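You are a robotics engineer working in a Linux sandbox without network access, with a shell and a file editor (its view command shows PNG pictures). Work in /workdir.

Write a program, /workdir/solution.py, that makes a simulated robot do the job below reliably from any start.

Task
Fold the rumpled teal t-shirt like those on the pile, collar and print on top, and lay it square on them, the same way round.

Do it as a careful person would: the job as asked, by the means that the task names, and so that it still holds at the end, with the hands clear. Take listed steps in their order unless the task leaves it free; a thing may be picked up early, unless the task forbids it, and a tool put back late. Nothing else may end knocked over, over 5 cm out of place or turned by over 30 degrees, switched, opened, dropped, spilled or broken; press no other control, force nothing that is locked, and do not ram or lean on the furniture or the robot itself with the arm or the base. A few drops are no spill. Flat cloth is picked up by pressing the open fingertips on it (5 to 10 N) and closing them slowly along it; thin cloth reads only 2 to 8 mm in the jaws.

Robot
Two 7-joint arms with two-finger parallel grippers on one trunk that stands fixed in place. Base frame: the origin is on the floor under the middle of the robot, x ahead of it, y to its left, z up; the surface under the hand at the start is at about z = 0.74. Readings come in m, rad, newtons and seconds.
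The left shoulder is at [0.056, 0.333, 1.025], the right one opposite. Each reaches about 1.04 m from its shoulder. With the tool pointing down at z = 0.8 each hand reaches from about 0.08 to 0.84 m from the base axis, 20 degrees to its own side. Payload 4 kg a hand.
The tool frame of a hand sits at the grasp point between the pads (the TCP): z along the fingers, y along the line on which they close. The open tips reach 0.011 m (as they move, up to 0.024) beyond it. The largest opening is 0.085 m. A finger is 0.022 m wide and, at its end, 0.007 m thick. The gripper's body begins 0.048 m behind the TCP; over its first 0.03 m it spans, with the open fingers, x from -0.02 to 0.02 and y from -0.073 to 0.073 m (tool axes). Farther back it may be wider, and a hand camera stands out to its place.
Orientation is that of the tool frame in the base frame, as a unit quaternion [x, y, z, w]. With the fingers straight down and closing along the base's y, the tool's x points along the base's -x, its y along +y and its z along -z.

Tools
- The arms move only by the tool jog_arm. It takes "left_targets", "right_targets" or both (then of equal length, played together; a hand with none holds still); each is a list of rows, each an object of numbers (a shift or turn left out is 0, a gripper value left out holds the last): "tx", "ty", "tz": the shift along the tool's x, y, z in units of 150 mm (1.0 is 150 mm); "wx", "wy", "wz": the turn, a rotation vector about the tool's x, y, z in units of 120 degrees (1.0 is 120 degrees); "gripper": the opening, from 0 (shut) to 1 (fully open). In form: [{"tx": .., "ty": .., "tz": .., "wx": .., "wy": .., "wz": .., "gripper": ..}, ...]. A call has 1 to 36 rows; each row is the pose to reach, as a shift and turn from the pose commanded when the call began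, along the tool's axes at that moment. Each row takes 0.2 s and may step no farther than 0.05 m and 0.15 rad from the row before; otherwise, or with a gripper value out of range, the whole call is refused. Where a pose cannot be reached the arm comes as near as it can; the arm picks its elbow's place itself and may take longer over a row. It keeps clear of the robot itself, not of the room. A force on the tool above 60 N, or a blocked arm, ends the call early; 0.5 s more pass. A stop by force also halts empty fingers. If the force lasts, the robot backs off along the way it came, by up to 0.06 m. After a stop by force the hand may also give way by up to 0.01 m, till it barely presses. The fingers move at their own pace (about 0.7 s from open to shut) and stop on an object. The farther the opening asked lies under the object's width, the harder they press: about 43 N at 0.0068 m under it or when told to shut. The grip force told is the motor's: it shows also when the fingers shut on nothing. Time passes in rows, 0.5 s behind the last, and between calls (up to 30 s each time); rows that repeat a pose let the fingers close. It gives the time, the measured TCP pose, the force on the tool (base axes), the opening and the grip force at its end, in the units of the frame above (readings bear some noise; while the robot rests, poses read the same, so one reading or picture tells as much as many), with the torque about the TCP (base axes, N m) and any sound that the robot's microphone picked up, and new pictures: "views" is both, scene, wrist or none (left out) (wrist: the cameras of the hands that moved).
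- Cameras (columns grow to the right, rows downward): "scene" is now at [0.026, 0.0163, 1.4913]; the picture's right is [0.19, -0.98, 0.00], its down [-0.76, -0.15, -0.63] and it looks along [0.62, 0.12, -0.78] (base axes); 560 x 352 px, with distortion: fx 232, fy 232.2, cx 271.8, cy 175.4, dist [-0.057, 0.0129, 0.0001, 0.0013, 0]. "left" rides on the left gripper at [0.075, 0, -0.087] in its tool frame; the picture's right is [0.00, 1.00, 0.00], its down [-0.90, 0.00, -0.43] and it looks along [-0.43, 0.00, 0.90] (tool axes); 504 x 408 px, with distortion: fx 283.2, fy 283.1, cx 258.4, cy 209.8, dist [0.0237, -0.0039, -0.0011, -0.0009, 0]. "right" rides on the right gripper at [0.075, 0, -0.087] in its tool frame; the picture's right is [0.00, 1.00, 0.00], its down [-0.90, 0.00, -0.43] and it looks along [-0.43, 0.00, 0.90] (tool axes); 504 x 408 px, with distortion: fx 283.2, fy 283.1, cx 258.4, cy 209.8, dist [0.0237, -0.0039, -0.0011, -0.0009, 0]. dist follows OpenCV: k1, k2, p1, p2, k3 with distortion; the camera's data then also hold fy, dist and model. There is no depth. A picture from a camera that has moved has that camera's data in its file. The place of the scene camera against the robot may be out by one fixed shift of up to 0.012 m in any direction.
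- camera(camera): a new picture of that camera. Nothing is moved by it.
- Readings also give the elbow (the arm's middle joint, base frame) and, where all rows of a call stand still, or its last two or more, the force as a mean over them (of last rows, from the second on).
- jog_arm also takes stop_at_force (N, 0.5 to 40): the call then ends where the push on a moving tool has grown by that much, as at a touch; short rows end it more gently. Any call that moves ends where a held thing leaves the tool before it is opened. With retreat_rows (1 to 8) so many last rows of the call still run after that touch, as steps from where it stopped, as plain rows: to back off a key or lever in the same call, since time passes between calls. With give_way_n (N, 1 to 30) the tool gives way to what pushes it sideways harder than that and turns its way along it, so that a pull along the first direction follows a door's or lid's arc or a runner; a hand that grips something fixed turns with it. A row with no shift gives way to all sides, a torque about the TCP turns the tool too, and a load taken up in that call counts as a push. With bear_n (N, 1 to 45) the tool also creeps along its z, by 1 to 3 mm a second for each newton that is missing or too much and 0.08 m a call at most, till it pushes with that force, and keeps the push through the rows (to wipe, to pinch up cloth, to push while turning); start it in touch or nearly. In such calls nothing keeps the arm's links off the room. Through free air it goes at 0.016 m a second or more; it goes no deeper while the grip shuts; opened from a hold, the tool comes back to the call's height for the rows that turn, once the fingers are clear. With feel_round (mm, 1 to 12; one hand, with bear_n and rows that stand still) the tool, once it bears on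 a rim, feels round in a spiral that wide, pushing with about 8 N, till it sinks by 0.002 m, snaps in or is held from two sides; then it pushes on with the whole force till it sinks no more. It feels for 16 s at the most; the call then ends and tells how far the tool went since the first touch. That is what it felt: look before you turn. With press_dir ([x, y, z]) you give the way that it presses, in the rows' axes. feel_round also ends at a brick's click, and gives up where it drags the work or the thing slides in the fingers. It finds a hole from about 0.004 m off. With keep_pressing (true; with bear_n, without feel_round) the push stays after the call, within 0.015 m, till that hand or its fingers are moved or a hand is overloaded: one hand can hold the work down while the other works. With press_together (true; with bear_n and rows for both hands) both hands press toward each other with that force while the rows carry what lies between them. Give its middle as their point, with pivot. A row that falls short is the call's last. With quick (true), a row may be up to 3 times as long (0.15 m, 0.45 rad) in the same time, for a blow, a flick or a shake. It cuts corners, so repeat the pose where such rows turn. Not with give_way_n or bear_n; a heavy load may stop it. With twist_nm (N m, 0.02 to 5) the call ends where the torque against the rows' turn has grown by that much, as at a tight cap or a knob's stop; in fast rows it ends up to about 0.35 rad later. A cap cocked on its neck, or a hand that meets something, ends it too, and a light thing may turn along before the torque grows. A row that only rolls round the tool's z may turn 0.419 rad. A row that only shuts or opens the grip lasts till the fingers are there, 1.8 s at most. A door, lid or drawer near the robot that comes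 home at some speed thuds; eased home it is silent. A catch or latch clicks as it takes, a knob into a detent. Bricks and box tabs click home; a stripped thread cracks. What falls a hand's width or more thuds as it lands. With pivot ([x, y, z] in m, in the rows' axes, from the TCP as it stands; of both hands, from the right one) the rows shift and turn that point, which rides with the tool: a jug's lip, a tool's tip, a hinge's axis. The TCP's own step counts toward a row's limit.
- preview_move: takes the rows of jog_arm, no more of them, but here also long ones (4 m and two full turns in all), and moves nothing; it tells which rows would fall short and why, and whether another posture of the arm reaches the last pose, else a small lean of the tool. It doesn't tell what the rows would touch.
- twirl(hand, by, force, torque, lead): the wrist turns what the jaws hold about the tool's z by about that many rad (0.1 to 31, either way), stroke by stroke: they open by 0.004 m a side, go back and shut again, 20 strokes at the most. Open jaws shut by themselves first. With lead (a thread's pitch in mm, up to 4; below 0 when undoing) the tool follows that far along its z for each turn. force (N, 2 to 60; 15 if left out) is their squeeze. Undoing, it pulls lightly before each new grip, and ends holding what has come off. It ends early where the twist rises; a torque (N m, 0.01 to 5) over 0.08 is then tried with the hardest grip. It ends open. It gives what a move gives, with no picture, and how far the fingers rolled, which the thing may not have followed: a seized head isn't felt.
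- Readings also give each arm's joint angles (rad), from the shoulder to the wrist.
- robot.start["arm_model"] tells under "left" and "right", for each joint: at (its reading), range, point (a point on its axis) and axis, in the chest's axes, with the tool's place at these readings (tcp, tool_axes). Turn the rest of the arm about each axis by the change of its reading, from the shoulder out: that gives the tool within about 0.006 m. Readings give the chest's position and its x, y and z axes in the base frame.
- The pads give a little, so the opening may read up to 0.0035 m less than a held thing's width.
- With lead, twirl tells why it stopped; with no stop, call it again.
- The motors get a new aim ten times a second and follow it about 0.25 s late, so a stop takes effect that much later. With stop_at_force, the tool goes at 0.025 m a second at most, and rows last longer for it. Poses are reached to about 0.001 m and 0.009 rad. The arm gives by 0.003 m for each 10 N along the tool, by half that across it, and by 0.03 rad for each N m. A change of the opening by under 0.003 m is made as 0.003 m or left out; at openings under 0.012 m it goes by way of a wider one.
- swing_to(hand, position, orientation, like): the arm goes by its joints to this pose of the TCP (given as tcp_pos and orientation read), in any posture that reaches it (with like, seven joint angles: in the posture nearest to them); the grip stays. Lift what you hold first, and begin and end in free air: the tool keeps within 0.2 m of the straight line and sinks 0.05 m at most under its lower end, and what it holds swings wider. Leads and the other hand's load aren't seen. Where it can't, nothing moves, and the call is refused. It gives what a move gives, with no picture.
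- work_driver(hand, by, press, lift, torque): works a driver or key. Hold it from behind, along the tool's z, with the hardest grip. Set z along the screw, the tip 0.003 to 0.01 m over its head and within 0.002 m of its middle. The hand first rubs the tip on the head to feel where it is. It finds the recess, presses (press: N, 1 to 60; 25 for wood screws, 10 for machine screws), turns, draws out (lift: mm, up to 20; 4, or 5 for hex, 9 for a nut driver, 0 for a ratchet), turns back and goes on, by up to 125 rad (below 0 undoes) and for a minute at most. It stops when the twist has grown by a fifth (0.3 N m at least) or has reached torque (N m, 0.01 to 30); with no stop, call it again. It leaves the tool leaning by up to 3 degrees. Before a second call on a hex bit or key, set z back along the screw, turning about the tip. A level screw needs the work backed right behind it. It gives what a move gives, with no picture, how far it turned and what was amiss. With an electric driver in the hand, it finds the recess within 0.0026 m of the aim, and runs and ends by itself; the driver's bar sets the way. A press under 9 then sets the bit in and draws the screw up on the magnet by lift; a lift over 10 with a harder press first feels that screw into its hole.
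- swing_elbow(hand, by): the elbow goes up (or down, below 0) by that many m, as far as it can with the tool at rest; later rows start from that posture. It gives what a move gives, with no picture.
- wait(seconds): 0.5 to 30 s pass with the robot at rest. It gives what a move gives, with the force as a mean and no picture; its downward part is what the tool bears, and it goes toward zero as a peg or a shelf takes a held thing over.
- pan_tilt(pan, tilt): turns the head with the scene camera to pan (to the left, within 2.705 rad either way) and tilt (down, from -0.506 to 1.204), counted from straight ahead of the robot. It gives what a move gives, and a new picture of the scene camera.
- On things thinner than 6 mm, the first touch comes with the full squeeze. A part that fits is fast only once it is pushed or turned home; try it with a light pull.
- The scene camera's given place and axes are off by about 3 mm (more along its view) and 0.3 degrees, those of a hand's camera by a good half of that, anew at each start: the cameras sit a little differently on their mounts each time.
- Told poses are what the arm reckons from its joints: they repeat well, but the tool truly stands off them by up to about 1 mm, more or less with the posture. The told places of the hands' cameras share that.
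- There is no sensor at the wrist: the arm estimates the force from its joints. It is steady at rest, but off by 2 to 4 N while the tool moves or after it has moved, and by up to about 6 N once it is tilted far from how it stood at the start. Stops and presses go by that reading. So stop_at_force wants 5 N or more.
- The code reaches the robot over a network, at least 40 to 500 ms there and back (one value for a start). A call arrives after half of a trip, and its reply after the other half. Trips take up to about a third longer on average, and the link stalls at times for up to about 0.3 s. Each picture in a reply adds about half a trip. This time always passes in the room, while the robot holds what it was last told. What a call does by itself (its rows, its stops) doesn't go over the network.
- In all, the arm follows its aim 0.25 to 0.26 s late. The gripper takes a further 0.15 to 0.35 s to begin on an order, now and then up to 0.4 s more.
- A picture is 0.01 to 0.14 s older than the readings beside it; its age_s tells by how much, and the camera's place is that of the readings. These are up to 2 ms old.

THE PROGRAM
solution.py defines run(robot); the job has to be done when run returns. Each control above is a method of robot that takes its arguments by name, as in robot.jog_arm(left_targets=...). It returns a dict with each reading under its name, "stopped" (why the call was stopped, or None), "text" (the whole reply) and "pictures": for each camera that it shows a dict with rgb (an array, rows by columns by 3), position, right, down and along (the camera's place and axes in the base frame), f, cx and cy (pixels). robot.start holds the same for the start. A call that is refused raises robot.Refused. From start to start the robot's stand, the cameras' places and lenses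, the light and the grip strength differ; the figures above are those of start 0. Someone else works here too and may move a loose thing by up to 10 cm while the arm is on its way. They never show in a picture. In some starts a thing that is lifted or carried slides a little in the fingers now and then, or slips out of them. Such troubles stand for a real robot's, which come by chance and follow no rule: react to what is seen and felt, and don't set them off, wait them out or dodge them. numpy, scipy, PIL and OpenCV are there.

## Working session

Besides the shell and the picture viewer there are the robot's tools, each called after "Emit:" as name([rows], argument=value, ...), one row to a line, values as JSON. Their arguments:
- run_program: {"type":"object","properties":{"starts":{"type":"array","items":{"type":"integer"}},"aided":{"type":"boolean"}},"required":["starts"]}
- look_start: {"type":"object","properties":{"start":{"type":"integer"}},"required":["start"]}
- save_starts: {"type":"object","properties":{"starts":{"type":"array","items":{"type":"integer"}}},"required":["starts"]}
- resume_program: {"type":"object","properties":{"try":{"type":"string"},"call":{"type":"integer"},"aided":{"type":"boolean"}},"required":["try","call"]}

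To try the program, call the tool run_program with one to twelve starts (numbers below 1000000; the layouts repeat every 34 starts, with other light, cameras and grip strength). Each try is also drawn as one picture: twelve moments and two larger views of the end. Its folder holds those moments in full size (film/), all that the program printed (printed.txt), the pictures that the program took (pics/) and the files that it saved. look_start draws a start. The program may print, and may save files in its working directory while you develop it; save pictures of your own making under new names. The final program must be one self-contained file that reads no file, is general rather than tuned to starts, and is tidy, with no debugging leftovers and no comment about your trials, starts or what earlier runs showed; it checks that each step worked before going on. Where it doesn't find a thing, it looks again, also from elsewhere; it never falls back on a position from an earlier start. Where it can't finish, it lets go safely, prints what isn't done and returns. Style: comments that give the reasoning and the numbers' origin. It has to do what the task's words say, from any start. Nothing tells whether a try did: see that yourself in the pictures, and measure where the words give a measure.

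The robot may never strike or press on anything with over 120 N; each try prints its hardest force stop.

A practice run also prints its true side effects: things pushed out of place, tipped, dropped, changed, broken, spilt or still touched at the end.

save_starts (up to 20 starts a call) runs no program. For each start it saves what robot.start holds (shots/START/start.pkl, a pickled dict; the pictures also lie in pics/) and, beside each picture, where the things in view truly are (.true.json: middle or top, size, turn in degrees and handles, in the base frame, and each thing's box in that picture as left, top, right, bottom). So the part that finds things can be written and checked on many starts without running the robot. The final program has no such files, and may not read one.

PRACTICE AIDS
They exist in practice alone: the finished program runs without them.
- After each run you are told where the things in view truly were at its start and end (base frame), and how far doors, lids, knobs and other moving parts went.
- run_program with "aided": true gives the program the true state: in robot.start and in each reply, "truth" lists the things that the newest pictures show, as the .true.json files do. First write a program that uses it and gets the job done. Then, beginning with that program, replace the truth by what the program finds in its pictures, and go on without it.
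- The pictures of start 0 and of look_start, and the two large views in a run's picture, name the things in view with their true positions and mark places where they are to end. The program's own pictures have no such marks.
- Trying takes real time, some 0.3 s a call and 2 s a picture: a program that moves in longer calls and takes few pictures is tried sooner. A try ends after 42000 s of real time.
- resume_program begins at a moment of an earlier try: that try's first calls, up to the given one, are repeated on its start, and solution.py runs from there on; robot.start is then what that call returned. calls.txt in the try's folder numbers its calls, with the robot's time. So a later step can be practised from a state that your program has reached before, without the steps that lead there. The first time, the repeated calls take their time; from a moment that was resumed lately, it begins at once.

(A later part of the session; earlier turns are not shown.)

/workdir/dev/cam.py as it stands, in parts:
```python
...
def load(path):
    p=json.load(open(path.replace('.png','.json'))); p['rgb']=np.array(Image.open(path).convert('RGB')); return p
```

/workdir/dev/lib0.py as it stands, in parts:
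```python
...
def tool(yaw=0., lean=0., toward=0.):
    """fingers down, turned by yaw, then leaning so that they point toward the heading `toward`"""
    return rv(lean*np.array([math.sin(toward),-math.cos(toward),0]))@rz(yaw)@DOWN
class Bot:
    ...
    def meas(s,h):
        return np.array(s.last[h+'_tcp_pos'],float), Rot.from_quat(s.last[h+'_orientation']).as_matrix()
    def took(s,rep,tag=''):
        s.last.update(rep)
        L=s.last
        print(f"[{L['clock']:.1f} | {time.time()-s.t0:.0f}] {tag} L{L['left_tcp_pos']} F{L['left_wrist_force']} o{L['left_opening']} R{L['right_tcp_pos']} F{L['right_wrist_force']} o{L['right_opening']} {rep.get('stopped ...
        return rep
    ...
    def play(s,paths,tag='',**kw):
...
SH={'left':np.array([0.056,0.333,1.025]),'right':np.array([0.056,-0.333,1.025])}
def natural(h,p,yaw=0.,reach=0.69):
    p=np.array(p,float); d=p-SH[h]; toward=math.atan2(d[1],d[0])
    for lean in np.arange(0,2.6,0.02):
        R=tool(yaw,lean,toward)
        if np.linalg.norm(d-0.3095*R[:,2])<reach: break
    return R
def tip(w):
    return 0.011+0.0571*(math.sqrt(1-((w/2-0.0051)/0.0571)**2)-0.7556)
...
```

View /workdir/dev/t.png

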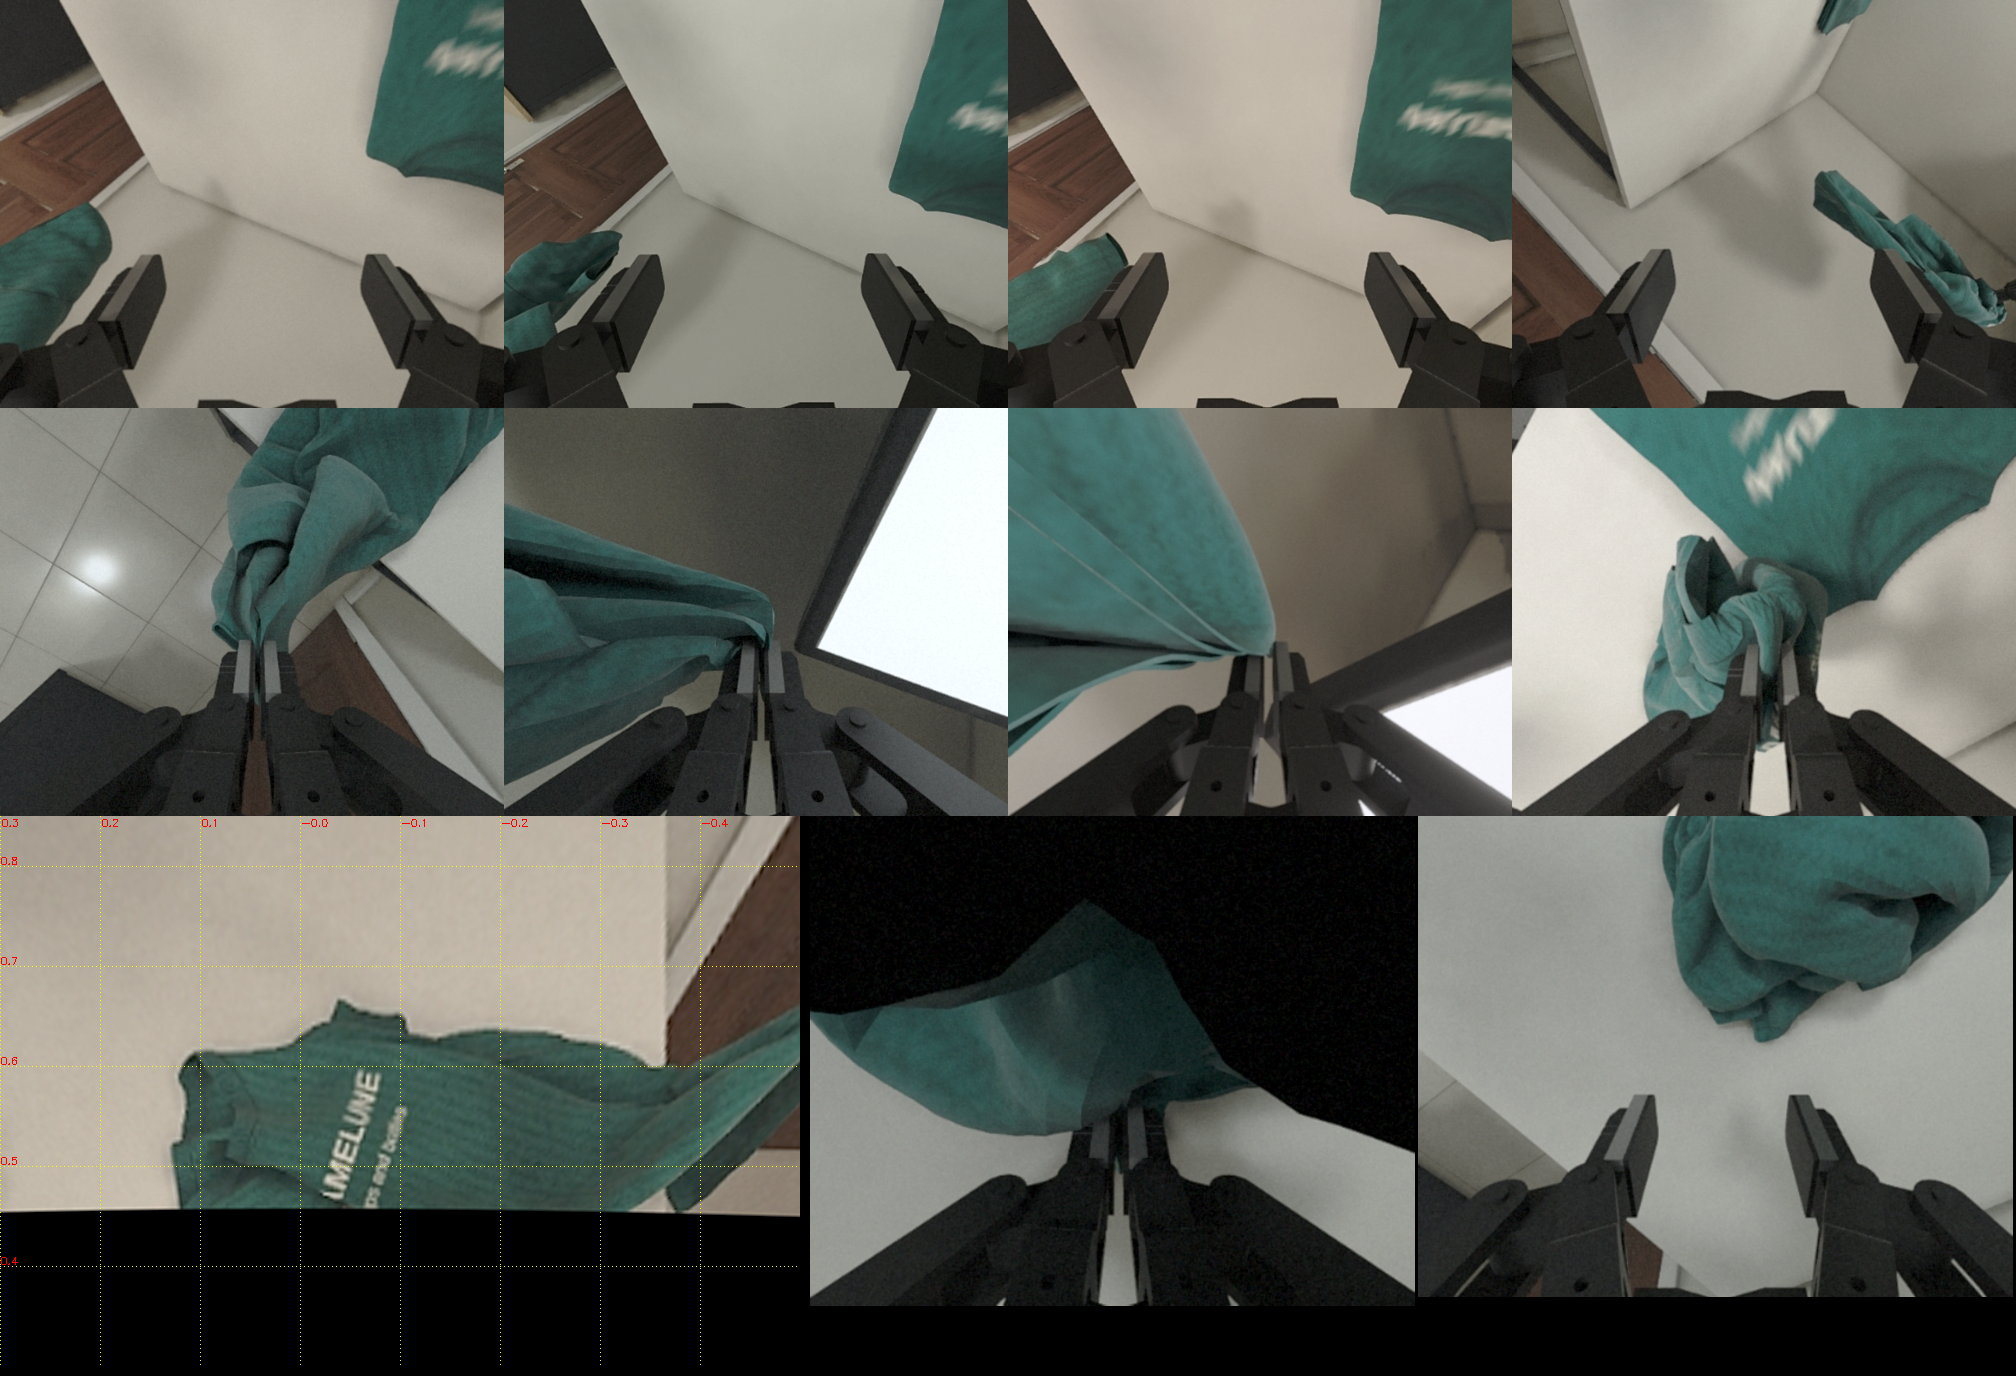

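```bash
cd /workdir/dev; cat > jit.py <<'EOF'
"""Tiny x86-64 JIT for a Python subset: ints, and float4 values (scalars are broadcast)."""
import ast, inspect, mmap, ctypes, struct, textwrap, numpy as np
GP=[0,1,2,6,7,8,9,10,11]
class K:
    def __init__(s,fn):
        s.tree=ast.parse(textwrap.dedent(inspect.getsource(fn))).body[0]
        raw=np.zeros(4096*4+8,np.float32); o=(-raw.ctypes.data%16)//4; s.mem=raw[o:o+4096*4]; s.mi=s.mem.view(np.int64)
        s.b=bytearray(); s.var={}; s.n=0; s.lab={}; s.fix=[]; s.nl=0; s.loops=[]; s.const={}
        s.args=[]
        for a in s.tree.args.args:
            t=a.annotation.value; s.var[a.arg]=(t,s.slot()); s.args.append(s.var[a.arg])
        s.b+=b'\x53\x48\x89\xfb'
        s.end=s.label()
        for st in s.tree.body: s.stmt(st)
        s.put(s.end); s.b+=b'\x5b\xc3'
        for pos,l in s.fix: s.b[pos:pos+4]=struct.pack('<i',s.lab[l]-pos-4)
        s.mm=mmap.mmap(-1,len(s.b),prot=7); s.mm.write(bytes(s.b))
        s.f=ctypes.CFUNCTYPE(ctypes.c_int64,ctypes.c_void_p)(ctypes.addressof(ctypes.c_char.from_buffer(s.mm))); s.ptr=s.mem.ctypes.data
    def __call__(s,*a):
        assert len(a)==len(s.args)
        for v,(t,o) in zip(a,s.args):
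            if t=='i': s.mi[o//8]=v
            elif t=='f': s.mem[o//4:o//4+4]=v
            else: s.mi[o//8]=v.__array_interface__['data'][0]
        return s.f(s.ptr)
    def slot(s): s.n+=1; return (s.n-1)*16
    def label(s): s.nl+=1; return s.nl
    def put(s,l): s.lab[l]=len(s.b)
    def jmp(s,l,cc=None):
        s.b+=b'\xe9' if cc is None else bytes([0x0f,0x80+cc]); s.fix.append((len(s.b),l)); s.b+=b'\0'*4
    def modrm(s,reg,rm):
        if rm[0]=='r': s.b.append(0xc0|(reg&7)<<3|rm[1]&7)
        else: s.b.append(0x80|(reg&7)<<3|rm[1]&7); s.b+=struct.pack('<i',rm[2])
    def v(s,op,d,a,rm,pp=0,mm=1,imm=None,W=0):
        s.b+=bytes([0xc4,(~(d>>3)&1)<<7|1<<6|(~(rm[1]>>3)&1)<<5|mm,W<<7|(~a&15)<<3|pp,op]); s.modrm(d,rm)
        if imm is not None: s.b.append(imm)
    def g(s,op,reg,rm,W=1):
        s.b.append(0x40|W<<3|(reg>>3)<<2|rm[1]>>3); s.b+=bytes(op); s.modrm(reg,rm)
    def cf(s,*v):
        if v not in s.const:
            o=s.slot(); s.mem[o//4:o//4+4]=v; s.const[v]=o
        return ('m',3,s.const[v])
    def ci(s,v):
        k=('i',v)
        if k not in s.const:
            o=s.slot(); s.mi[o//8]=v; s.const[k]=o
        return ('m',3,s.const[k])
    def ty(s,e):
        if isinstance(e,ast.Constant): return 'i' if isinstance(e.value,int) else 'f'
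        if isinstance(e,ast.Name): return s.var[e.id][0]
        if isinstance(e,ast.BinOp): return 'f' if 'f' in(s.ty(e.left),s.ty(e.right)) or isinstance(e.op,ast.Div) else 'i'
        if isinstance(e,ast.UnaryOp): return s.ty(e.operand)
        if isinstance(e,ast.Subscript): return 'i' if s.var[e.value.id][0]=='i*' else 'f'
        if isinstance(e,ast.Call):
            if e.func.id in('min','max'): return 'f' if 'f' in map(s.ty,e.args) else 'i'
            return 'i' if e.func.id=='int' else 'f'
        return 'f'
    def addr(s,e,gi,d):
        t,o=s.var[e.value.id]; r=GP[gi]; s.ie(e.slice,gi,d)
        s.g([0xc1],4,('r',r)); s.b.append(4 if t=='v*' else 2); s.g([0x03],r,('m',3,o)); return t,('m',r,0)
    def iop(s,e,gi,d):
        if isinstance(e,ast.Constant): return s.ci(e.value)
        if isinstance(e,ast.Name): assert s.ty(e)=='i',e.id; return ('m',3,s.var[e.id][1])
        s.ie(e,gi,d); return ('r',GP[gi])
    def ie(s,e,gi,d):
        r=GP[gi]; assert s.ty(e)=='i',ast.dump(e)
        if isinstance(e,(ast.Constant,ast.Name)): s.g([0x8b],r,s.iop(e,gi,d))
        elif isinstance(e,ast.UnaryOp): s.ie(e.operand,gi,d); s.g([0xf7],3,('r',r))
        elif isinstance(e,ast.Subscript): s.g([0x63],r,s.addr(e,gi,d)[1])
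        elif isinstance(e,ast.BinOp):
            s.ie(e.left,gi,d)
            if isinstance(e.op,ast.RShift): s.g([0xc1],7,('r',r)); s.b.append(e.right.value); return
            s.g({ast.Add:[3],ast.Sub:[0x2b],ast.Mult:[0x0f,0xaf],ast.BitAnd:[0x23],ast.BitXor:[0x33]}[type(e.op)],r,s.iop(e.right,gi+1,d))
        elif e.func.id=='int':
            s.fe(e.args[0],d,gi); s.v(0x08,d,0,('r',d),1,3,1); s.v(0x2c,r,0,('r',d),2,1,W=1)
        else:
            s.ie(e.args[0],gi,d); o=s.iop(e.args[1],gi+1,d); s.g([0x3b],r,o); s.g([0x0f,0x4f if e.func.id=='min' else 0x4c],r,o)
    def fop(s,e,d,gi):
        if isinstance(e,ast.Constant): return s.cf(*[float(e.value)]*4)
        if isinstance(e,ast.Name) and s.ty(e)=='f': return ('m',3,s.var[e.id][1])
        s.fe(e,d,gi); return ('r',d)
    def fe(s,e,d,gi):
        R=('r',d)
        if isinstance(e,ast.Constant) or isinstance(e,ast.Name) and s.ty(e)=='f': s.v(0x10,d,0,s.fop(e,d,gi))
        elif s.ty(e)=='i': s.ie(e,gi,d); s.v(0x57,d,d,R); s.v(0x2a,d,d,('r',GP[gi]),2,1,W=1); s.v(0x04,d,0,R,1,3,0)
        elif isinstance(e,ast.UnaryOp): s.fe(e.operand,d,gi); s.v(0x59,d,d,s.cf(-1.,-1.,-1.,-1.))
        elif isinstance(e,ast.Attribute): s.v(0x04,d,0,s.fop(e.value,d,gi),1,3,{'x':0,'y':0x55,'z':0xaa,'w':0xff}[e.attr])
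        elif isinstance(e,ast.Subscript):
            t,a=s.addr(e,gi,d); s.v(0x10,d,0,a) if t=='v*' else s.v(0x18,d,0,a,1,2)
        elif isinstance(e,ast.BinOp):
            s.fe(e.left,d,gi); s.v({ast.Add:0x58,ast.Sub:0x5c,ast.Mult:0x59,ast.Div:0x5e}[type(e.op)],d,d,s.fop(e.right,d+1,gi))
        else:
            f=e.func.id; A=e.args
            if f=='vec':
                s.fe(A[0],d,gi); s.fe(A[1],d+1,gi); s.fe(A[2],d+2,gi)
                s.v(0x0c,d,d,('r',d+1),1,3,2); s.v(0x0c,d,d,('r',d+2),1,3,4); s.v(0x0c,d,d,s.cf(0.,0.,0.,0.),1,3,8); return
            s.fe(A[0],d,gi)
            if f=='sqrt': s.v(0x51,d,0,R)
            elif f=='float': pass
            elif f=='abs': s.v(0x59,d+1,d,s.cf(-1.,-1.,-1.,-1.)); s.v(0x5f,d,d,('r',d+1))
            elif f in('min','max'): s.v(0x5d if f=='min' else 0x5f,d,d,s.fop(A[1],d+1,gi))
            elif f=='dot':
                s.v(0x59,d,d,s.fop(A[1],d+1,gi))
                for im in(0xb1,0x4e): s.v(0x04,d+1,0,R,1,3,im); s.v(0x58,d,d,('r',d+1))
            elif f=='hmax':
                s.v(0x04,d+1,0,R,1,3,0xc9); s.v(0x04,d+2,0,R,1,3,0xd2); s.v(0x5f,d,d,('r',d+1)); s.v(0x5f,d,d,('r',d+2)); s.v(0x04,d,0,R,1,3,0)
            elif f=='cross':
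                s.fe(A[1],d+1,gi); s.v(0x04,d+2,0,('r',d+1),1,3,0xc9); s.v(0x59,d+2,d+2,R)
                s.v(0x04,d,0,R,1,3,0xc9); s.v(0x59,d,d,('r',d+1)); s.v(0x5c,d,d+2,R); s.v(0x04,d,0,R,1,3,0xc9)
            else: raise Exception(f)
    def cond(s,e,no):
        if isinstance(e,ast.BoolOp):
            if isinstance(e.op,ast.And):
                for v in e.values: s.cond(v,no)
            else:
                yes=s.label()
                for v in e.values[:-1]:
                    nx=s.label(); s.cond(v,nx); s.jmp(yes); s.put(nx)
                s.cond(e.values[-1],no); s.put(yes)
            return
        a,b,op=e.left,e.comparators[0],type(e.ops[0])
        if s.ty(a)==s.ty(b)=='i':
            s.ie(a,0,0); s.g([0x3b],0,s.iop(b,1,0)); s.jmp(no,{ast.Lt:13,ast.LtE:15,ast.Gt:14,ast.GtE:12,ast.Eq:5,ast.NotEq:4}[op])
        else:
            s.fe(a,0,0); s.v(0x2e,0,0,s.fop(b,1,0)); s.jmp(no,{ast.Lt:3,ast.LtE:7,ast.Gt:6,ast.GtE:2,ast.Eq:5,ast.NotEq:4}[op])
    def assign(s,t,e):
        if isinstance(t,ast.Name):
            if t.id not in s.var: s.var[t.id]=(s.ty(e),s.slot())
            k,o=s.var[t.id]
            if k=='i': s.ie(e,0,0); s.g([0x89],0,('m',3,o))
            else: s.fe(e,0,0); s.v(0x11,0,0,('m',3,o))
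        elif s.var[t.value.id][0]=='i*': s.ie(e,0,0); s.g([0x89],0,s.addr(t,1,0)[1],0)
        else:
            s.fe(e,0,0); k,a=s.addr(t,0,1); s.v(0x11,0,0,a,0 if k=='v*' else 2)
    def stmt(s,st):
        if isinstance(st,ast.Assign): s.assign(st.targets[0],st.value)
        elif isinstance(st,ast.AugAssign): s.assign(st.target,ast.BinOp(st.target,st.op,st.value))
        elif isinstance(st,ast.If):
            no,end=s.label(),s.label(); s.cond(st.test,no)
            for x in st.body: s.stmt(x)
            if st.orelse: s.jmp(end)
            s.put(no)
            for x in st.orelse: s.stmt(x)
            s.put(end)
        elif isinstance(st,(ast.For,ast.While)):
            top,nx,end=s.label(),s.label(),s.label(); s.loops.append((nx,end))
            if isinstance(st,ast.For):
                A=st.iter.args; lim=ast.Name(f'_l{top}'); s.assign(st.target,A[0] if len(A)>1 else ast.Constant(0)); s.assign(lim,A[-1])
                test=ast.Compare(st.target,[ast.Lt()],[lim])
            else: test=st.test
            s.put(top); s.cond(test,end)
            for x in st.body: s.stmt(x)
            s.put(nx)
            if isinstance(st,ast.For): s.assign(st.target,ast.BinOp(st.target,ast.Add(),ast.Constant(1)))
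            s.jmp(top); s.put(end); s.loops.pop()
        elif isinstance(st,ast.Continue): s.jmp(s.loops[-1][0])
        elif isinstance(st,ast.Break): s.jmp(s.loops[-1][1])
        elif isinstance(st,ast.Return): s.ie(st.value,0,0); s.jmp(s.end)
        elif not isinstance(st,(ast.Expr,ast.Pass)): raise Exception(ast.dump(st))
EOF
cat > cloth.py <<'EOF'
import numpy as np, cv2, math
from scipy.spatial import Delaunay
from jit import K
F=np.float32; I=np.int32
@K
def steps(n:'i',x:'v*',v:'v*',xp:'v*',w:'f*',kv:'v*',nrm:'v*',ns:'i',dt:'f',ne:'i',E:'i*',EL:'f*',nb:'i',B:'i*',BK:'v*',BA:'f*',
          nc:'i',C:'i*',CW:'v*',CN:'v*',nbox:'i',BOX:'v*',BMU:'f*',ncap:'i',CAP:'v*',CR:'f*',th:'f',mu:'f',damp:'f',air:'f',edamp:'f'):
    G=vec(0.,0.,-9.81)*dt
    for it in range(ns):
        for i in range(n):
            p=x[i]; xp[i]=p
            if w[i]>0.:
                u=v[i]*(1.-damp*dt)+G; nn=nrm[i]; un=dot(u,nn)
                u-=nn*(un*min(air*abs(un)*dt,1.))
                u=u*min(1.,2.5/sqrt(dot(u,u)+1e-12))
                x[i]=p+u*dt
            else: x[i]=p+kv[i]*dt
        for k in range(nb):
            j=k*4; a=B[j]; b=B[j+1]; c=B[j+2]; d=B[j+3]; q=BK[k]
            qa=q.x; qb=q.y; qc=q.z; qd=q.w
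            cv=x[a]*qa+x[b]*qb+x[c]*qc+x[d]*qd
            cv+=(cv-(xp[a]*qa+xp[b]*qb+xp[c]*qc+xp[d]*qd))*edamp
            cv=cv/(dot(q,q)*(1.+edamp)+BA[k])
            x[a]-=cv*(qa*w[a]); x[b]-=cv*(qb*w[b]); x[c]-=cv*(qc*w[c]); x[d]-=cv*(qd*w[d])
        for k in range(ne):
            a=E[k*2]; b=E[k*2+1]; wa=w[a]; wb=w[b]
            e=x[b]-x[a]; l=sqrt(dot(e,e)+1e-14); dl=l-EL[k]
            dl=max(dl,dl*0.15)
            e=e*(dl/(l*(wa+wb+0.1)))
            x[a]+=e*wa; x[b]-=e*wb
        for k in range(nc):
            j=k*4; a=C[j]; b=C[j+1]; c=C[j+2]; d=C[j+3]; q=CW[k]; nn=CN[k]
            qa=q.x; qb=q.y; qc=q.z; qd=q.w
            r=x[a]*qa+x[b]*qb+x[c]*qc+x[d]*qd
            pen=th-dot(r,nn)
            if pen>0.:
                pen=min(pen,0.0006)
                r-=xp[a]*qa+xp[b]*qb+xp[c]*qc+xp[d]*qd
                r-=nn*dot(r,nn)
                r=nn*pen-r*min(1.,mu*pen/sqrt(dot(r,r)+1e-20))
                wa=w[a]*qa; wb=w[b]*qb; wc=w[c]*qc; wd=w[d]*qd
                r=r/(wa*qa+wb*qb+wc*qc+wd*qd+0.05)
                x[a]+=r*wa; x[b]+=r*wb; x[c]+=r*wc; x[d]+=r*wd
        for k in range(ncap):
            CAP[k*3]+=CAP[k*3+2]*dt
        for i in range(n):
            p=x[i]
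            if w[i]>0.:
                for k in range(ncap):
                    r=p-CAP[k*3]; e=CAP[k*3+1]; r-=e*min(1.,max(0.,dot(r,e)/dot(e,e))); l=dot(r,r); rr=CR[k]
                    if l<rr*rr:
                        l=sqrt(l+1e-14); nn=r/l; pen=min(rr-l,0.0005); r=p-xp[i]-CAP[k*3+2]*dt; r-=nn*dot(r,nn)
                        p+=nn*pen-r*min(1.,0.5*pen/sqrt(dot(r,r)+1e-20))
                for k in range(nbox):
                    r=p-BOX[k*2]; e=abs(r)-BOX[k*2+1]; pen=hmax(e)
                    if pen<0.004:
                        e=max(e+vec(0.004,0.004,0.004),0.)
                        l=sqrt(dot(e,e)+1e-20)
                        if l<0.004:
                            nn=e*r/(abs(r)+1e-9)/l
                            if l<1e-6: nn=vec(0.,0.,1.)
                            pen=0.004-l; r=p-xp[i]; r-=nn*dot(r,nn)
                            p+=nn*pen-r*min(1.,BMU[k]*pen/sqrt(dot(r,r)+1e-20))
                x[i]=p
            v[i]=(p-xp[i])/dt
    return 0
@K
def normals(n:'i',x:'v*',nrm:'v*',nt:'i',T:'i*'):
    for i in range(n): nrm[i]=0.
    for t in range(nt):
        a=T[t*3]; b=T[t*3+1]; c=T[t*3+2]; q=cross(x[b]-x[a],x[c]-x[a]); nrm[a]+=q; nrm[b]+=q; nrm[c]+=q
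    for i in range(n):
        q=nrm[i]; nrm[i]=q/sqrt(dot(q,q)+1e-30)
    return 0
@K
def detect(n:'i',x:'v*',v:'v*',w:'f*',nt:'i',T:'i*',ne:'i',E:'i*',head:'i*',nxt:'i*',LO:'v*',HI:'v*',C:'i*',CW:'v*',CN:'v*',cap:'i',th:'f',span:'f',mg:'f'):
    nc=0; inv=1./0.024; M=vec(1.,1.,1.)*(th+mg)
    for i in range(32768): head[i]=-1
    for i in range(n):
        p=x[i]*inv; h=(int(p.x)&31)+(int(p.y)&31)*32+(int(p.z)&31)*1024; nxt[i]=head[h]; head[h]=i
    for t in range(nt):
        a=T[t*3]; b=T[t*3+1]; c=T[t*3+2]; A=x[a]; ab=x[b]-A; ac=x[c]-A
        lo=A+min(min(ab,ac),0.)-M; hi=A+max(max(ab,ac),0.)+M; l0=lo*inv; h0=hi*inv
        d00=dot(ab,ab); d01=dot(ab,ac); d11=dot(ac,ac); den=1./(d00*d11-d01*d01+1e-20)
        for iz in range(int(l0.z),int(h0.z)+1):
            for iy in range(int(l0.y),int(h0.y)+1):
                for ix in range(int(l0.x),int(h0.x)+1):
                    j=head[(ix&31)+(iy&31)*32+(iz&31)*1024]
                    while j>=0:
                        i=j; j=nxt[j]; p=x[i]
                        if hmax(max(lo-p,p-hi))>0.: continue
                        if i==a or i==b or i==c: continue
                        p-=A; d0=dot(p,ab); d1=dot(p,ac); s=(d11*d0-d01*d1)*den; u=(d00*d1-d01*d0)*den
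                        if s<-0.25 or u<-0.25 or s+u>1.25: continue
                        s=max(s,0.); u=max(u,0.); l=max(s+u,1.); s=s/l; u=u/l
                        p-=ab*s+ac*u; l=sqrt(dot(p,p)+1e-20); p=p/l
                        if l>th+0.0015+span*max(0.,-dot(p,v[i]-v[a]*(1.-s-u)-v[b]*s-v[c]*u)): continue
                        if w[i]<=0. and w[a]*w[b]*w[c]<=0.: continue
                        if nc<cap:
                            C[nc*4]=a; C[nc*4+1]=b; C[nc*4+2]=c; C[nc*4+3]=i; CW[nc]=vec(s+u-2.,-s-1.,-u-1.)+1.; CN[nc]=p; nc+=1
    for i in range(32768): head[i]=-1
    for k in range(ne):
        A=x[E[k*2]]; p=x[E[k*2+1]]; LO[k]=min(A,p); HI[k]=max(A,p)
        p=(A+p)*(0.5*inv); h=(int(p.x)&31)+(int(p.y)&31)*32+(int(p.z)&31)*1024; nxt[k]=head[h]; head[h]=k
    for k in range(ne):
        a=E[k*2]; b=E[k*2+1]; A=x[a]; ab=x[b]-A; lo=LO[k]-M; hi=HI[k]+M; l0=(lo-0.006)*inv; h0=(hi+0.006)*inv; d00=dot(ab,ab)
        for iz in range(int(l0.z),int(h0.z)+1):
            for iy in range(int(l0.y),int(h0.y)+1):
                for ix in range(int(l0.x),int(h0.x)+1):
                    j=head[(ix&31)+(iy&31)*32+(iz&31)*1024]
                    while j>k:
                        i=j; j=nxt[j]
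                        if hmax(max(lo-HI[i],LO[i]-hi))>0.: continue
                        c=E[i*2]; d=E[i*2+1]
                        if c==a or c==b or d==a or d==b: continue
                        p=A-x[c]; ac=x[d]-x[c]; d11=dot(ac,ac); d01=dot(ab,ac); d0=dot(ab,p); d1=dot(ac,p); den=d00*d11-d01*d01
                        if den<0.02*d00*d11: continue
                        s=(d01*d1-d0*d11)/den; u=(d00*d1-d01*d0)/den
                        if s<0. or s>1. or u<0. or u>1.: continue
                        p+=ab*s-ac*u; l=sqrt(dot(p,p)+1e-20); p=p/l
                        if l>th+0.001+span*max(0.,-dot(p,v[a]*(1.-s)+v[b]*s-v[c]*(1.-u)-v[d]*u)): continue
                        if w[a]*w[b]<=0. and w[c]*w[d]<=0.: continue
                        if nc<cap:
                            C[nc*4]=a; C[nc*4+1]=b; C[nc*4+2]=c; C[nc*4+3]=d; CW[nc]=vec(1.-s+u,s+u,u-1.+u)-u; CN[nc]=p; nc+=1
    return nc
@K
def raster(nt:'i',T:'i*',S:'v*',A:'v*',W:'i',H:'i',Z:'f*',O:'v*',ID:'i*',id0:'i'):
    for t in range(nt):
        ia=T[t*3]; ib=T[t*3+1]; ic=T[t*3+2]; a=S[ia]; b=S[ib]; c=S[ic]
        if a.z<=0. or b.z<=0. or c.z<=0.: continue
        lo=min(a,min(b,c)); hi=max(a,max(b,c)); ab=b-a; ac=c-a; den=ab.x*ac.y-ab.y*ac.x
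        if abs(den)<1e-9: continue
        for py in range(max(0,int(lo.y)+1),min(H,int(hi.y)+1)):
            for px in range(max(0,int(lo.x)+1),min(W,int(hi.x)+1)):
                dx=px-a.x; dy=py-a.y; s=(dx*ac.y-dy*ac.x)/den; u=(dy*ab.x-dx*ab.y)/den
                if s<-1e-4 or u<-1e-4 or s+u>1.0001: continue
                z=a.z+ab.z*s+ac.z*u; j=py*W+px
                if z>Z[j]:
                    Z[j]=z; O[j]=A[ia]*(1.-s-u)+A[ib]*s+A[ic]*u; ID[j]=id0+t
    return 0
def v4(a):
    a=np.asarray(a,F); o=np.zeros((len(a),4),F); o[:,:a.shape[1]]=a; return o
# half outline (u across, v from the collar's top down); seam flags per segment
SHAPE=dict(L=0.62,W=0.45,neck=0.08,sh=(0.19,0.04),tip=(0.345,0.15),cuff=(0.27,0.255),pit=(0.225,0.21))
def make(S=SHAPE,h=0.018):
    L,W=S['L'],S['W']/2
    def seg(a,b):
        a=np.array(a);b=np.array(b);n=max(1,round(np.linalg.norm(b-a)/h));return [a+(b-a)*i/n for i in range(n)]
    V=[];T=[];side=[];ids={}
    for sd,depth in((0,0.07),(1,0.02)):
        half=[]
        for a in np.linspace(0,math.pi/2,7 if sd==0 else 6)[:-1]: half.append((np.array([S['neck']*math.sin(a),depth*math.cos(a)]),0))
        P=[(S['neck'],0),S['sh'],S['tip'],S['cuff'],S['pit'],(W,L),(0,L)]; seam=[1,1,0,1,1,0]
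        for k in range(6):
            for i,p in enumerate(seg(P[k],P[k+1])): half.append((p,seam[k] or i==0))
        ring=half+[(np.array([0,L]),0)]+[(p*[-1,1],f) for p,f in half[:0:-1]]
        poly=np.array([p for p,f in ring],F); pts=[p for p,f in ring]; fl=[f for p,f in ring]
        for r,y in enumerate(np.arange(0.004*sd,L,h*0.866)):
            for x in np.arange(-25,26)*h+(h/2 if r%2 else 0):
                if cv2.pointPolygonTest(poly,(float(x),float(y)),True)>0.55*h: pts.append(np.array([x,y])); fl.append(0)
        pts=np.array(pts); idx=[]
        for p,f in zip(pts,fl):
            k=(round(p[0],5),round(p[1],5))
            if f and k in ids: idx.append(ids[k]); continue
            idx.append(len(V)); V.append((p[0],p[1],0 if f else (1,-1)[sd]))
            if f: ids[k]=idx[-1]
        for t in Delaunay(pts).simplices:
            c=pts[t].mean(0); e1,e2=pts[t[1]]-pts[t[0]],pts[t[2]]-pts[t[0]]; ar=e1[0]*e2[1]-e1[1]*e2[0]
            if cv2.pointPolygonTest(poly,(float(c[0]),float(c[1])),True)>0.001 and abs(ar)>1e-5:
                t=t if (ar>0)==(sd==0) else t[::-1]; T.append([idx[i] for i in t]); side.append(sd)
    return np.array(V),np.array(T,I),np.array(side)
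class Cloth:
    def __init__(s,S=SHAPE,bend=0.028,seam=0.15,mu=0.5,mut=0.5,air=3.,h=0.018,th=0.0026):
        s.S=S; s.U,s.T,s.side=make(S,h); U=s.U[:,:2]; n=s.n=len(U); s.dt=0.0008; s.th=th; s.mu=mu; s.air=air; s.mut=mut
        ed={}
        for ti,t in enumerate(s.T):
            for k in range(3): ed.setdefault(tuple(sorted((t[k],t[(k+1)%3]))),[]).append((t[(k+2)%3],ti))
        rng=np.random.default_rng(0); keys=list(ed); keys=[keys[i] for i in rng.permutation(len(keys))]
        s.E=np.array(keys,I); s.EL=np.linalg.norm(U[s.E[:,0]]-U[s.E[:,1]],axis=1).astype(F)
        B=[];BK=[];BA=[]; area=h*h*0.866
        for (a,b) in keys:
            o=ed[(a,b)]
            if len(o)!=2: continue
            (c,t1),(d,t2)=o; f=1. if s.side[t1]==s.side[t2] else seam
            if f==0 or c==d: continue
            e=U[b]-U[a]; l=np.linalg.norm(e); e=e/l
            def bh(p): r=U[p]-U[a]; return r@e/l,abs(r[0]*e[1]-r[1]*e[0])
            (sc,hc),(sd,hd)=bh(c),bh(d)
            q=np.array([-(1-sc)/hc-(1-sd)/hd,-sc/hc-sd/hd,1/hc,1/hd])
            k=f*9.81*bend**3*2*l/(hc+hd)/area   # per unit vertex mass; bend=(B/rho g)^(1/3)
            B.append((a,b,c,d)); BK.append(q); BA.append(1/(k*s.dt**2))
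        s.B=np.array(B,I); s.BK=np.array(BK,F); s.BA=np.array(BA,F)
        s.x=v4(np.c_[U[:,1],U[:,0],s.U[:,2]*th*0.55]); s.v=v4(np.zeros((n,3))); s.xp=s.v.copy(); s.kv=s.v.copy(); s.nrm=s.v.copy(); s.w=np.ones(n,F)
        s.cap=120000; s.C=np.zeros((s.cap,4),I); s.CW=np.zeros((s.cap,4),F); s.CN=s.CW.copy(); s.head=np.zeros(32768,I); s.nxt=np.zeros(len(s.E),I)
        s.LO=np.zeros((len(s.E),4),F); s.HI=s.LO.copy(); s.boxes([]); s.caps(np.zeros((0,3,3)),[])
        near=lambda u,v,sd=None:int(np.argmin(np.hypot(U[:,0]-u,U[:,1]-v)+(0 if sd is None else 1.*(s.U[:,2]!=sd))))
        s.corner=[near(-S['W']/2,S['L']),near(S['W']/2,S['L']),near(*S['tip']),near(-S['tip'][0],S['tip'][1])]; s.neck=near(0,0.02,-1); s.near=near
    def boxes(s,bs):
        s.nbox=len(bs); s.BOX=v4(np.array([[(np.array(lo)+hi)/2,(np.array(hi)-lo)/2+0.001] for lo,hi,m in bs]).reshape(-1,3)); s.BMU=np.array([b[2] for b in bs]+[0],F)
    def caps(s,c,r): s.CAP=v4(np.asarray(c).reshape(-1,3)); s.CR=np.array(list(r)+[0],F); s.ncap=len(r)
    def advance(s,ns=10):
        normals(s.n,s.x,s.nrm,len(s.T),s.T)
        vm=float(np.abs(s.v).max())
        s.nc=detect(s.n,s.x,s.v,s.w,len(s.T),s.T,len(s.E),s.E,s.head,s.nxt,s.LO,s.HI,s.C,s.CW,s.CN,s.cap,s.th,ns*s.dt*1.5,min(0.006,0.0015+vm*ns*s.dt*0.7))
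        steps(s.n,s.x,s.v,s.xp,s.w,s.kv,s.nrm,ns,s.dt,len(s.E),s.E,s.EL,len(s.B),s.B,s.BK,s.BA,s.nc,s.C,s.CW,s.CN,s.nbox,s.BOX,s.BMU,s.ncap,s.CAP,s.CR,s.th,s.mu,0.8,s.air,10.)
if __name__=='__main__':
    import time
    c=Cloth(); print(c.n,len(c.T),len(c.E)); c.x[:,2]+=0.745; c.boxes([((-1,-1,0.7),(1,1,0.74),0.5)])
    g=np.hypot(c.U[:,0],c.U[:,1]-0.08)<0.025; c.w[g]=0
    for sec in range(6):
        c.kv[g]=(0,0,0.25*(sec<3),0); t=time.time()
        for i in range(125): c.advance()
        print(sec,round(time.time()-t,2),c.nc,c.x[c.corner,:3].round(3).tolist(),np.abs(c.v).max(),(np.linalg.norm(c.x[c.E[:,0]]-c.x[c.E[:,1]],axis=1)/c.EL).max())
EOF
python3 cloth.py
```

```text
2066 4034 6102
0 1.81 6208 [[0.5009999871253967, -0.22499999403953552, 0.7440000176429749], [0.5009999871253967, 0.22499999403953552, 0.7440000176429749], [0.01899999938905239, 0.14800000190734863, 0.7409999966621399], [0.017999999225139618, -0.14800000190734863, 0.7409999966621399]] 0.41533262 1.1495506
1 2.07 5791 [[0.20100000500679016, -0.22300000488758087, 0.7459999918937683], [0.1979999989271164, 0.22499999403953552, 0.7459999918937683], [0.014000000432133675, 0.01600000075995922, 0.9169999957084656], [0.014000000432133675, -0.014000000432133675, 0.9160000085830688]] 0.42576343 1.2221398
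2 2.26 5522 [[0.07699999958276749, -0.13099999725818634, 0.9340000152587891], [0.06800000369548798, 0.12700000405311584, 0.9340000152587891], [0.04399999976158142, 0.017000000923871994, 1.1619999408721924], [0.04500000178813934, -0.017999999225139618, 1.1610000133514404]] 0.27045608 1.2080423
3 2.09 6639 [[0.04600000008940697, -0.10499999672174454, 0.9330000281333923], [0.04399999976158142, 0.10400000214576721, 0.9319999814033508], [0.03700000047683716, 0.014000000432133675, 1.1629999876022339], [0.03700000047683716, -0.013000000268220901, 1.1629999876022339]] 0.12216158 1.2074813
4 2.04 6307 [[0.04100000113248825, -0.10400000214576721, 0.9330000281333923], [0.039000000804662704, 0.10700000077486038, 0.9340000152587891], [0.03500000014901161, 0.017000000923871994, 1.1629999876022339], [0.03500000014901161, -0.017000000923871994, 1.1629999876022339]] 0.029411167 1.2064772
5 2.0 6292 [[0.0430000014603138, -0.11299999803304672, 0.9340000152587891], [0.04100000113248825, 0.11299999803304672, 0.9340000152587891], [0.035999998450279236, 0.019999999552965164, 1.1629999876022339], [0.03500000014901161, -0.019999999552965164, 1.1629999876022339]] 0.024847686 1.2079322
```

```bash
cd /workdir; cat > dev/kin.py <<'EOF'
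import numpy as np, math
from scipy.spatial.transform import Rotation as Rot
class Arm:
    def __init__(s,m,chest):
        s.at=np.array(m['at']); s.lo,s.hi=np.array(m['range']).T; s.pt=np.array(m['point'])+chest
        s.ax=np.array(m['axis']); s.ax/=np.linalg.norm(s.ax,axis=1)[:,None]
        s.tcp=np.array(m['tcp'])+chest; s.R=Rot.from_matrix(np.array(m['tool_axes']).T).as_matrix()
    def fk(s,q):
        Rs=Rot.from_rotvec(s.ax*(q-s.at)[:,None]).as_matrix(); R=np.eye(3); t=np.zeros(3); P=[];A=[]
        for k in range(7):
            p=R@s.pt[k]+t; P.append(p); A.append(R@s.ax[k]); R=R@Rs[k]; t=p-R@s.pt[k]
        return R@s.tcp+t,R@s.R,np.array(P),np.array(A)
    def ik(s,q,p,R,n=30,wq=None):
        q=np.array(q,float)
        for i in range(n):
            pc,Rc,P,A=s.fk(q); e=np.r_[p-pc,0.3*Rot.from_matrix(R@Rc.T).as_rotvec()]
            if np.linalg.norm(e)<2e-4: break
            J=np.r_[np.cross(A,pc-P).T,0.3*A.T]; w=np.ones(7) if wq is None else np.array(wq,float)
            for _ in range(3):
                dq=w*(J.T@np.linalg.solve((J*w)@J.T+4e-4*np.eye(6),e))
                bad=((q>=s.hi-1e-6)&(dq>0))|((q<=s.lo+1e-6)&(dq<0))
                if not bad.any(): break
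                w[bad]=0
            q=np.clip(q+dq*min(1,0.15/max(1e-9,np.abs(dq).max())),s.lo,s.hi)
        return q,np.linalg.norm(e)
EOF
cat > dev/e3.py <<'EOF'
def run(robot):
    b=Bot(robot); PI=math.pi
    key=tuple(robot.start['left_tcp_pos'][:2])
    S={(0.4874,0.2415):1,(0.4859,0.2436):3,(0.5,0.2132):4,(0.4851,0.2452):7,(0.4432,0.315):0,(0.5768,0.4833):5}[key]
    log=[]; took=b.took
    def tk(rep,tag=''):
        took(rep,tag); log.append({k:v for k,v in rep.items() if k!='pictures'}|{'tag':tag})
        print('      ',rep.get('left_joint angles'),rep.get('left_elbow'),rep.get('right_joint angles'),rep.get('right_elbow')); pickle.dump(log,open('log.pkl','wb')); return rep
    b.took=tk
    arms={h:Arm(robot.start['arm_model'][h],np.array(robot.start['chest position'])) for h in SH}
    def go(tag,L,R,yl=PI,yr=PI,n=3,**kw):
        for i in range(n):
            a={}
            for h,p,y in(('left',L,yl),('right',R,yr)):
                if p is None: continue
                q=b.cmd[h][0]+(np.array(p)-b.cmd[h][0])/(n-i); y=yaw[h]+(y-yaw[h])/(n-i); yaw[h]=y
                a[h]=(q,natural(h,q,y,0.70))
            try: b.go(**a,tag=tag,**kw)
            except robot.Refused as e: print('REFUSED',tag,e)
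    yaw={'left':PI,'right':PI}
    for h,sg in(('left',1),('right',-1)):
        p=np.array([0.48,sg*0.28,1.02]); R=tool(PI)
        like,e=arms[h].ik([0.0,0.3,0.0,1.5,0,1.3,-1.0],p,R,200); print(h,like.round(3),e)
        try:
            r=b.took(robot.swing_to(hand=h,position=p.tolist(),orientation=Rot.from_matrix(R).as_quat().tolist(),like=like.tolist()),'swing'); b.cmd[h]=b.meas(h)
            if h=='left': print(r['text'])
        except robot.Refused as e: print('REFUSED',e); return
    if S in(1,0):
        go('a',(0.35,0.33,1.0),(0.55,-0.05,0.95)); go('up',None,(0.55,0.15,1.45),n=5); go('lay',None,(0.55,-0.35,0.9),n=5)
        go('l',(0.55,0.28,0.95),None); go('up',(0.7,0.33,1.25),(0.7,-0.33,1.25)); go('lay',(0.33,0.33,0.9),(0.33,-0.33,0.9),n=4)
        go('far',(0.85,0.3,0.9),(0.85,-0.3,0.9),n=4); go('hi',(0.85,0.3,1.35),(0.85,-0.3,1.35),n=4); go('back',(0.48,0.28,1.02),(0.48,-0.28,1.02),n=4)
        r=b.took(robot.swing_elbow(hand='right',by=-0.05),'elb'); b.cmd['right']=b.meas('right')
        go('a',None,(0.55,-0.05,0.95)); go('a',None,(0.48,-0.28,1.02))
    if S in(3,):
        for d in(0.16,0.13,0.11,0.09,0.07,0.05): go('near',(0.5,d,1.0),(0.5,-d,1.0),n=1)
        go('apart',(0.5,0.25,1.0),(0.5,-0.25,1.0),n=1); go('yaw',(0.5,0.25,1.0),(0.5,-0.25,1.0),PI*1.5,PI*0.5,n=2)
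        for d in(0.16,0.13,0.11,0.09,0.07,0.05): go('near out',(0.5,d,1.0),(0.5,-d,1.0),PI*1.5,PI*0.5,n=1)
        go('apart',(0.5,0.25,1.0),(0.5,-0.25,1.0),PI*1.5,PI*0.5,n=1); go('yaw',(0.5,0.25,1.0),(0.5,-0.25,1.0),PI*0.5,PI*1.5,n=4)
        for d in(0.2,0.16,0.13,0.11,0.09): go('near in',(0.5,d,1.0),(0.5,-d,1.0),PI*0.5,PI*1.5,n=1)
    if S in(4,5):
        py=0.466 if S==4 else 0.566; px=0.404 if S==4 else 0.504
        go('a',(0.62,0.2,1.0),(0.36,-0.2,1.0),PI,0.9*PI); go('b',(0.62,0.03,0.98),(0.36,0.03,0.98),PI,0.9*PI,views='scene')
        go('rot',(0.55,0.25,1.2),(0.5,0.0,1.2),PI*1.3,PI*1.3); go('pile',(px+0.186,py+0.10,1.17),(px+0.186,py-0.12,1.17),PI*0.9,PI*1.3,n=4,views='scene')
        go('down',(px-0.17,py+0.10,0.86),(px-0.17,py-0.12,0.86),PI*0.9,PI*1.3,n=4,views='scene')
    if S==7:
        go('a',(0.4,0.3,1.0),(0.4,-0.3,1.0),n=1)
        P={h:[(b.cmd[h][0]+[0.14*min(i,3)-0.14*max(0,min(i-4,3)),0,0],b.cmd[h][1],1.) for i in range(1,9)] for h in SH}
        for h in SH: P[h]=[(b.cmd[h][0]+(p-b.cmd[h][0])*0.7,R,g) for p,R,g in P[h]]
        b.play(P,'quick',quick=True)
        b.go(right=((0.4,-0.3,0.78),None,0.5),tag='dn')
        r=b.go(right=((0.4,-0.3,0.75),),step=0.01,tag='touch',stop_at_force=6); print(r['text'])
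        r=b.play({'right':[(b.cmd['right'][0],b.cmd['right'][1],g) for g in(0.5,0.4,0.3,0.2,0.1,0,0)]},'bear',bear_n=7); print(r['text'])
        b.go(right=((0.4,-0.3,0.80),None,0.5),tag='up')
        b.go(right=((0.4,-0.3,0.772),None,0.5),tag='dn')
        r=b.play({'right':[(b.cmd['right'][0],b.cmd['right'][1],g) for g in(0.5,0.5,0.5,0.4,0.3,0.2,0.1,0,0)]},'bear',bear_n=7); print(r['text'])
        for w in(0.085,0.06,0.045,0.03,0.):
            b.go(right=((0.4,-0.3,0.78),None,w/0.085),tag='up',hold=2)
            b.go(right=((0.4,-0.3,0.74+tip(w)-0.001),),tag=f'press {w}',step=0.01)
        b.go(right=((0.4,-0.3,0.8),None,1.),tag='up')
        print(robot.preview_move(right_targets=[dict(tz=-1.),dict(tz=-4.)])['text'])
EOF
cat dev/lib0.py dev/kin.py dev/e3.py > solution.py; cd dev; python3 -c "
from kin import *; from lib0 import *
d=pickle.load(open('../shots/1/start.pkl','rb'))
for h,sg in(('left',1),('right',-1)):
    a=Arm(d['arm_model'][h],np.array(d['chest position'])); p=np.array([0.48,sg*0.28,1.02])
    q,e=a.ik([0.0,0.3,0.0,1.5,0,1.3,-1.0],p,tool(math.pi),200); print(q.round(3),e,a.fk(q)[2][3])
"
```

```text
[-0.036  0.31  -0.205  1.581  0.066  1.257 -0.18 ] 0.00011423988145841727 [0.18689055 0.33997834 1.42613827]
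[-0.036  0.31  -0.205  1.581  0.066  1.257 -0.181] 0.000113898096199032 [ 0.18692268 -0.340156    1.42603974]
```

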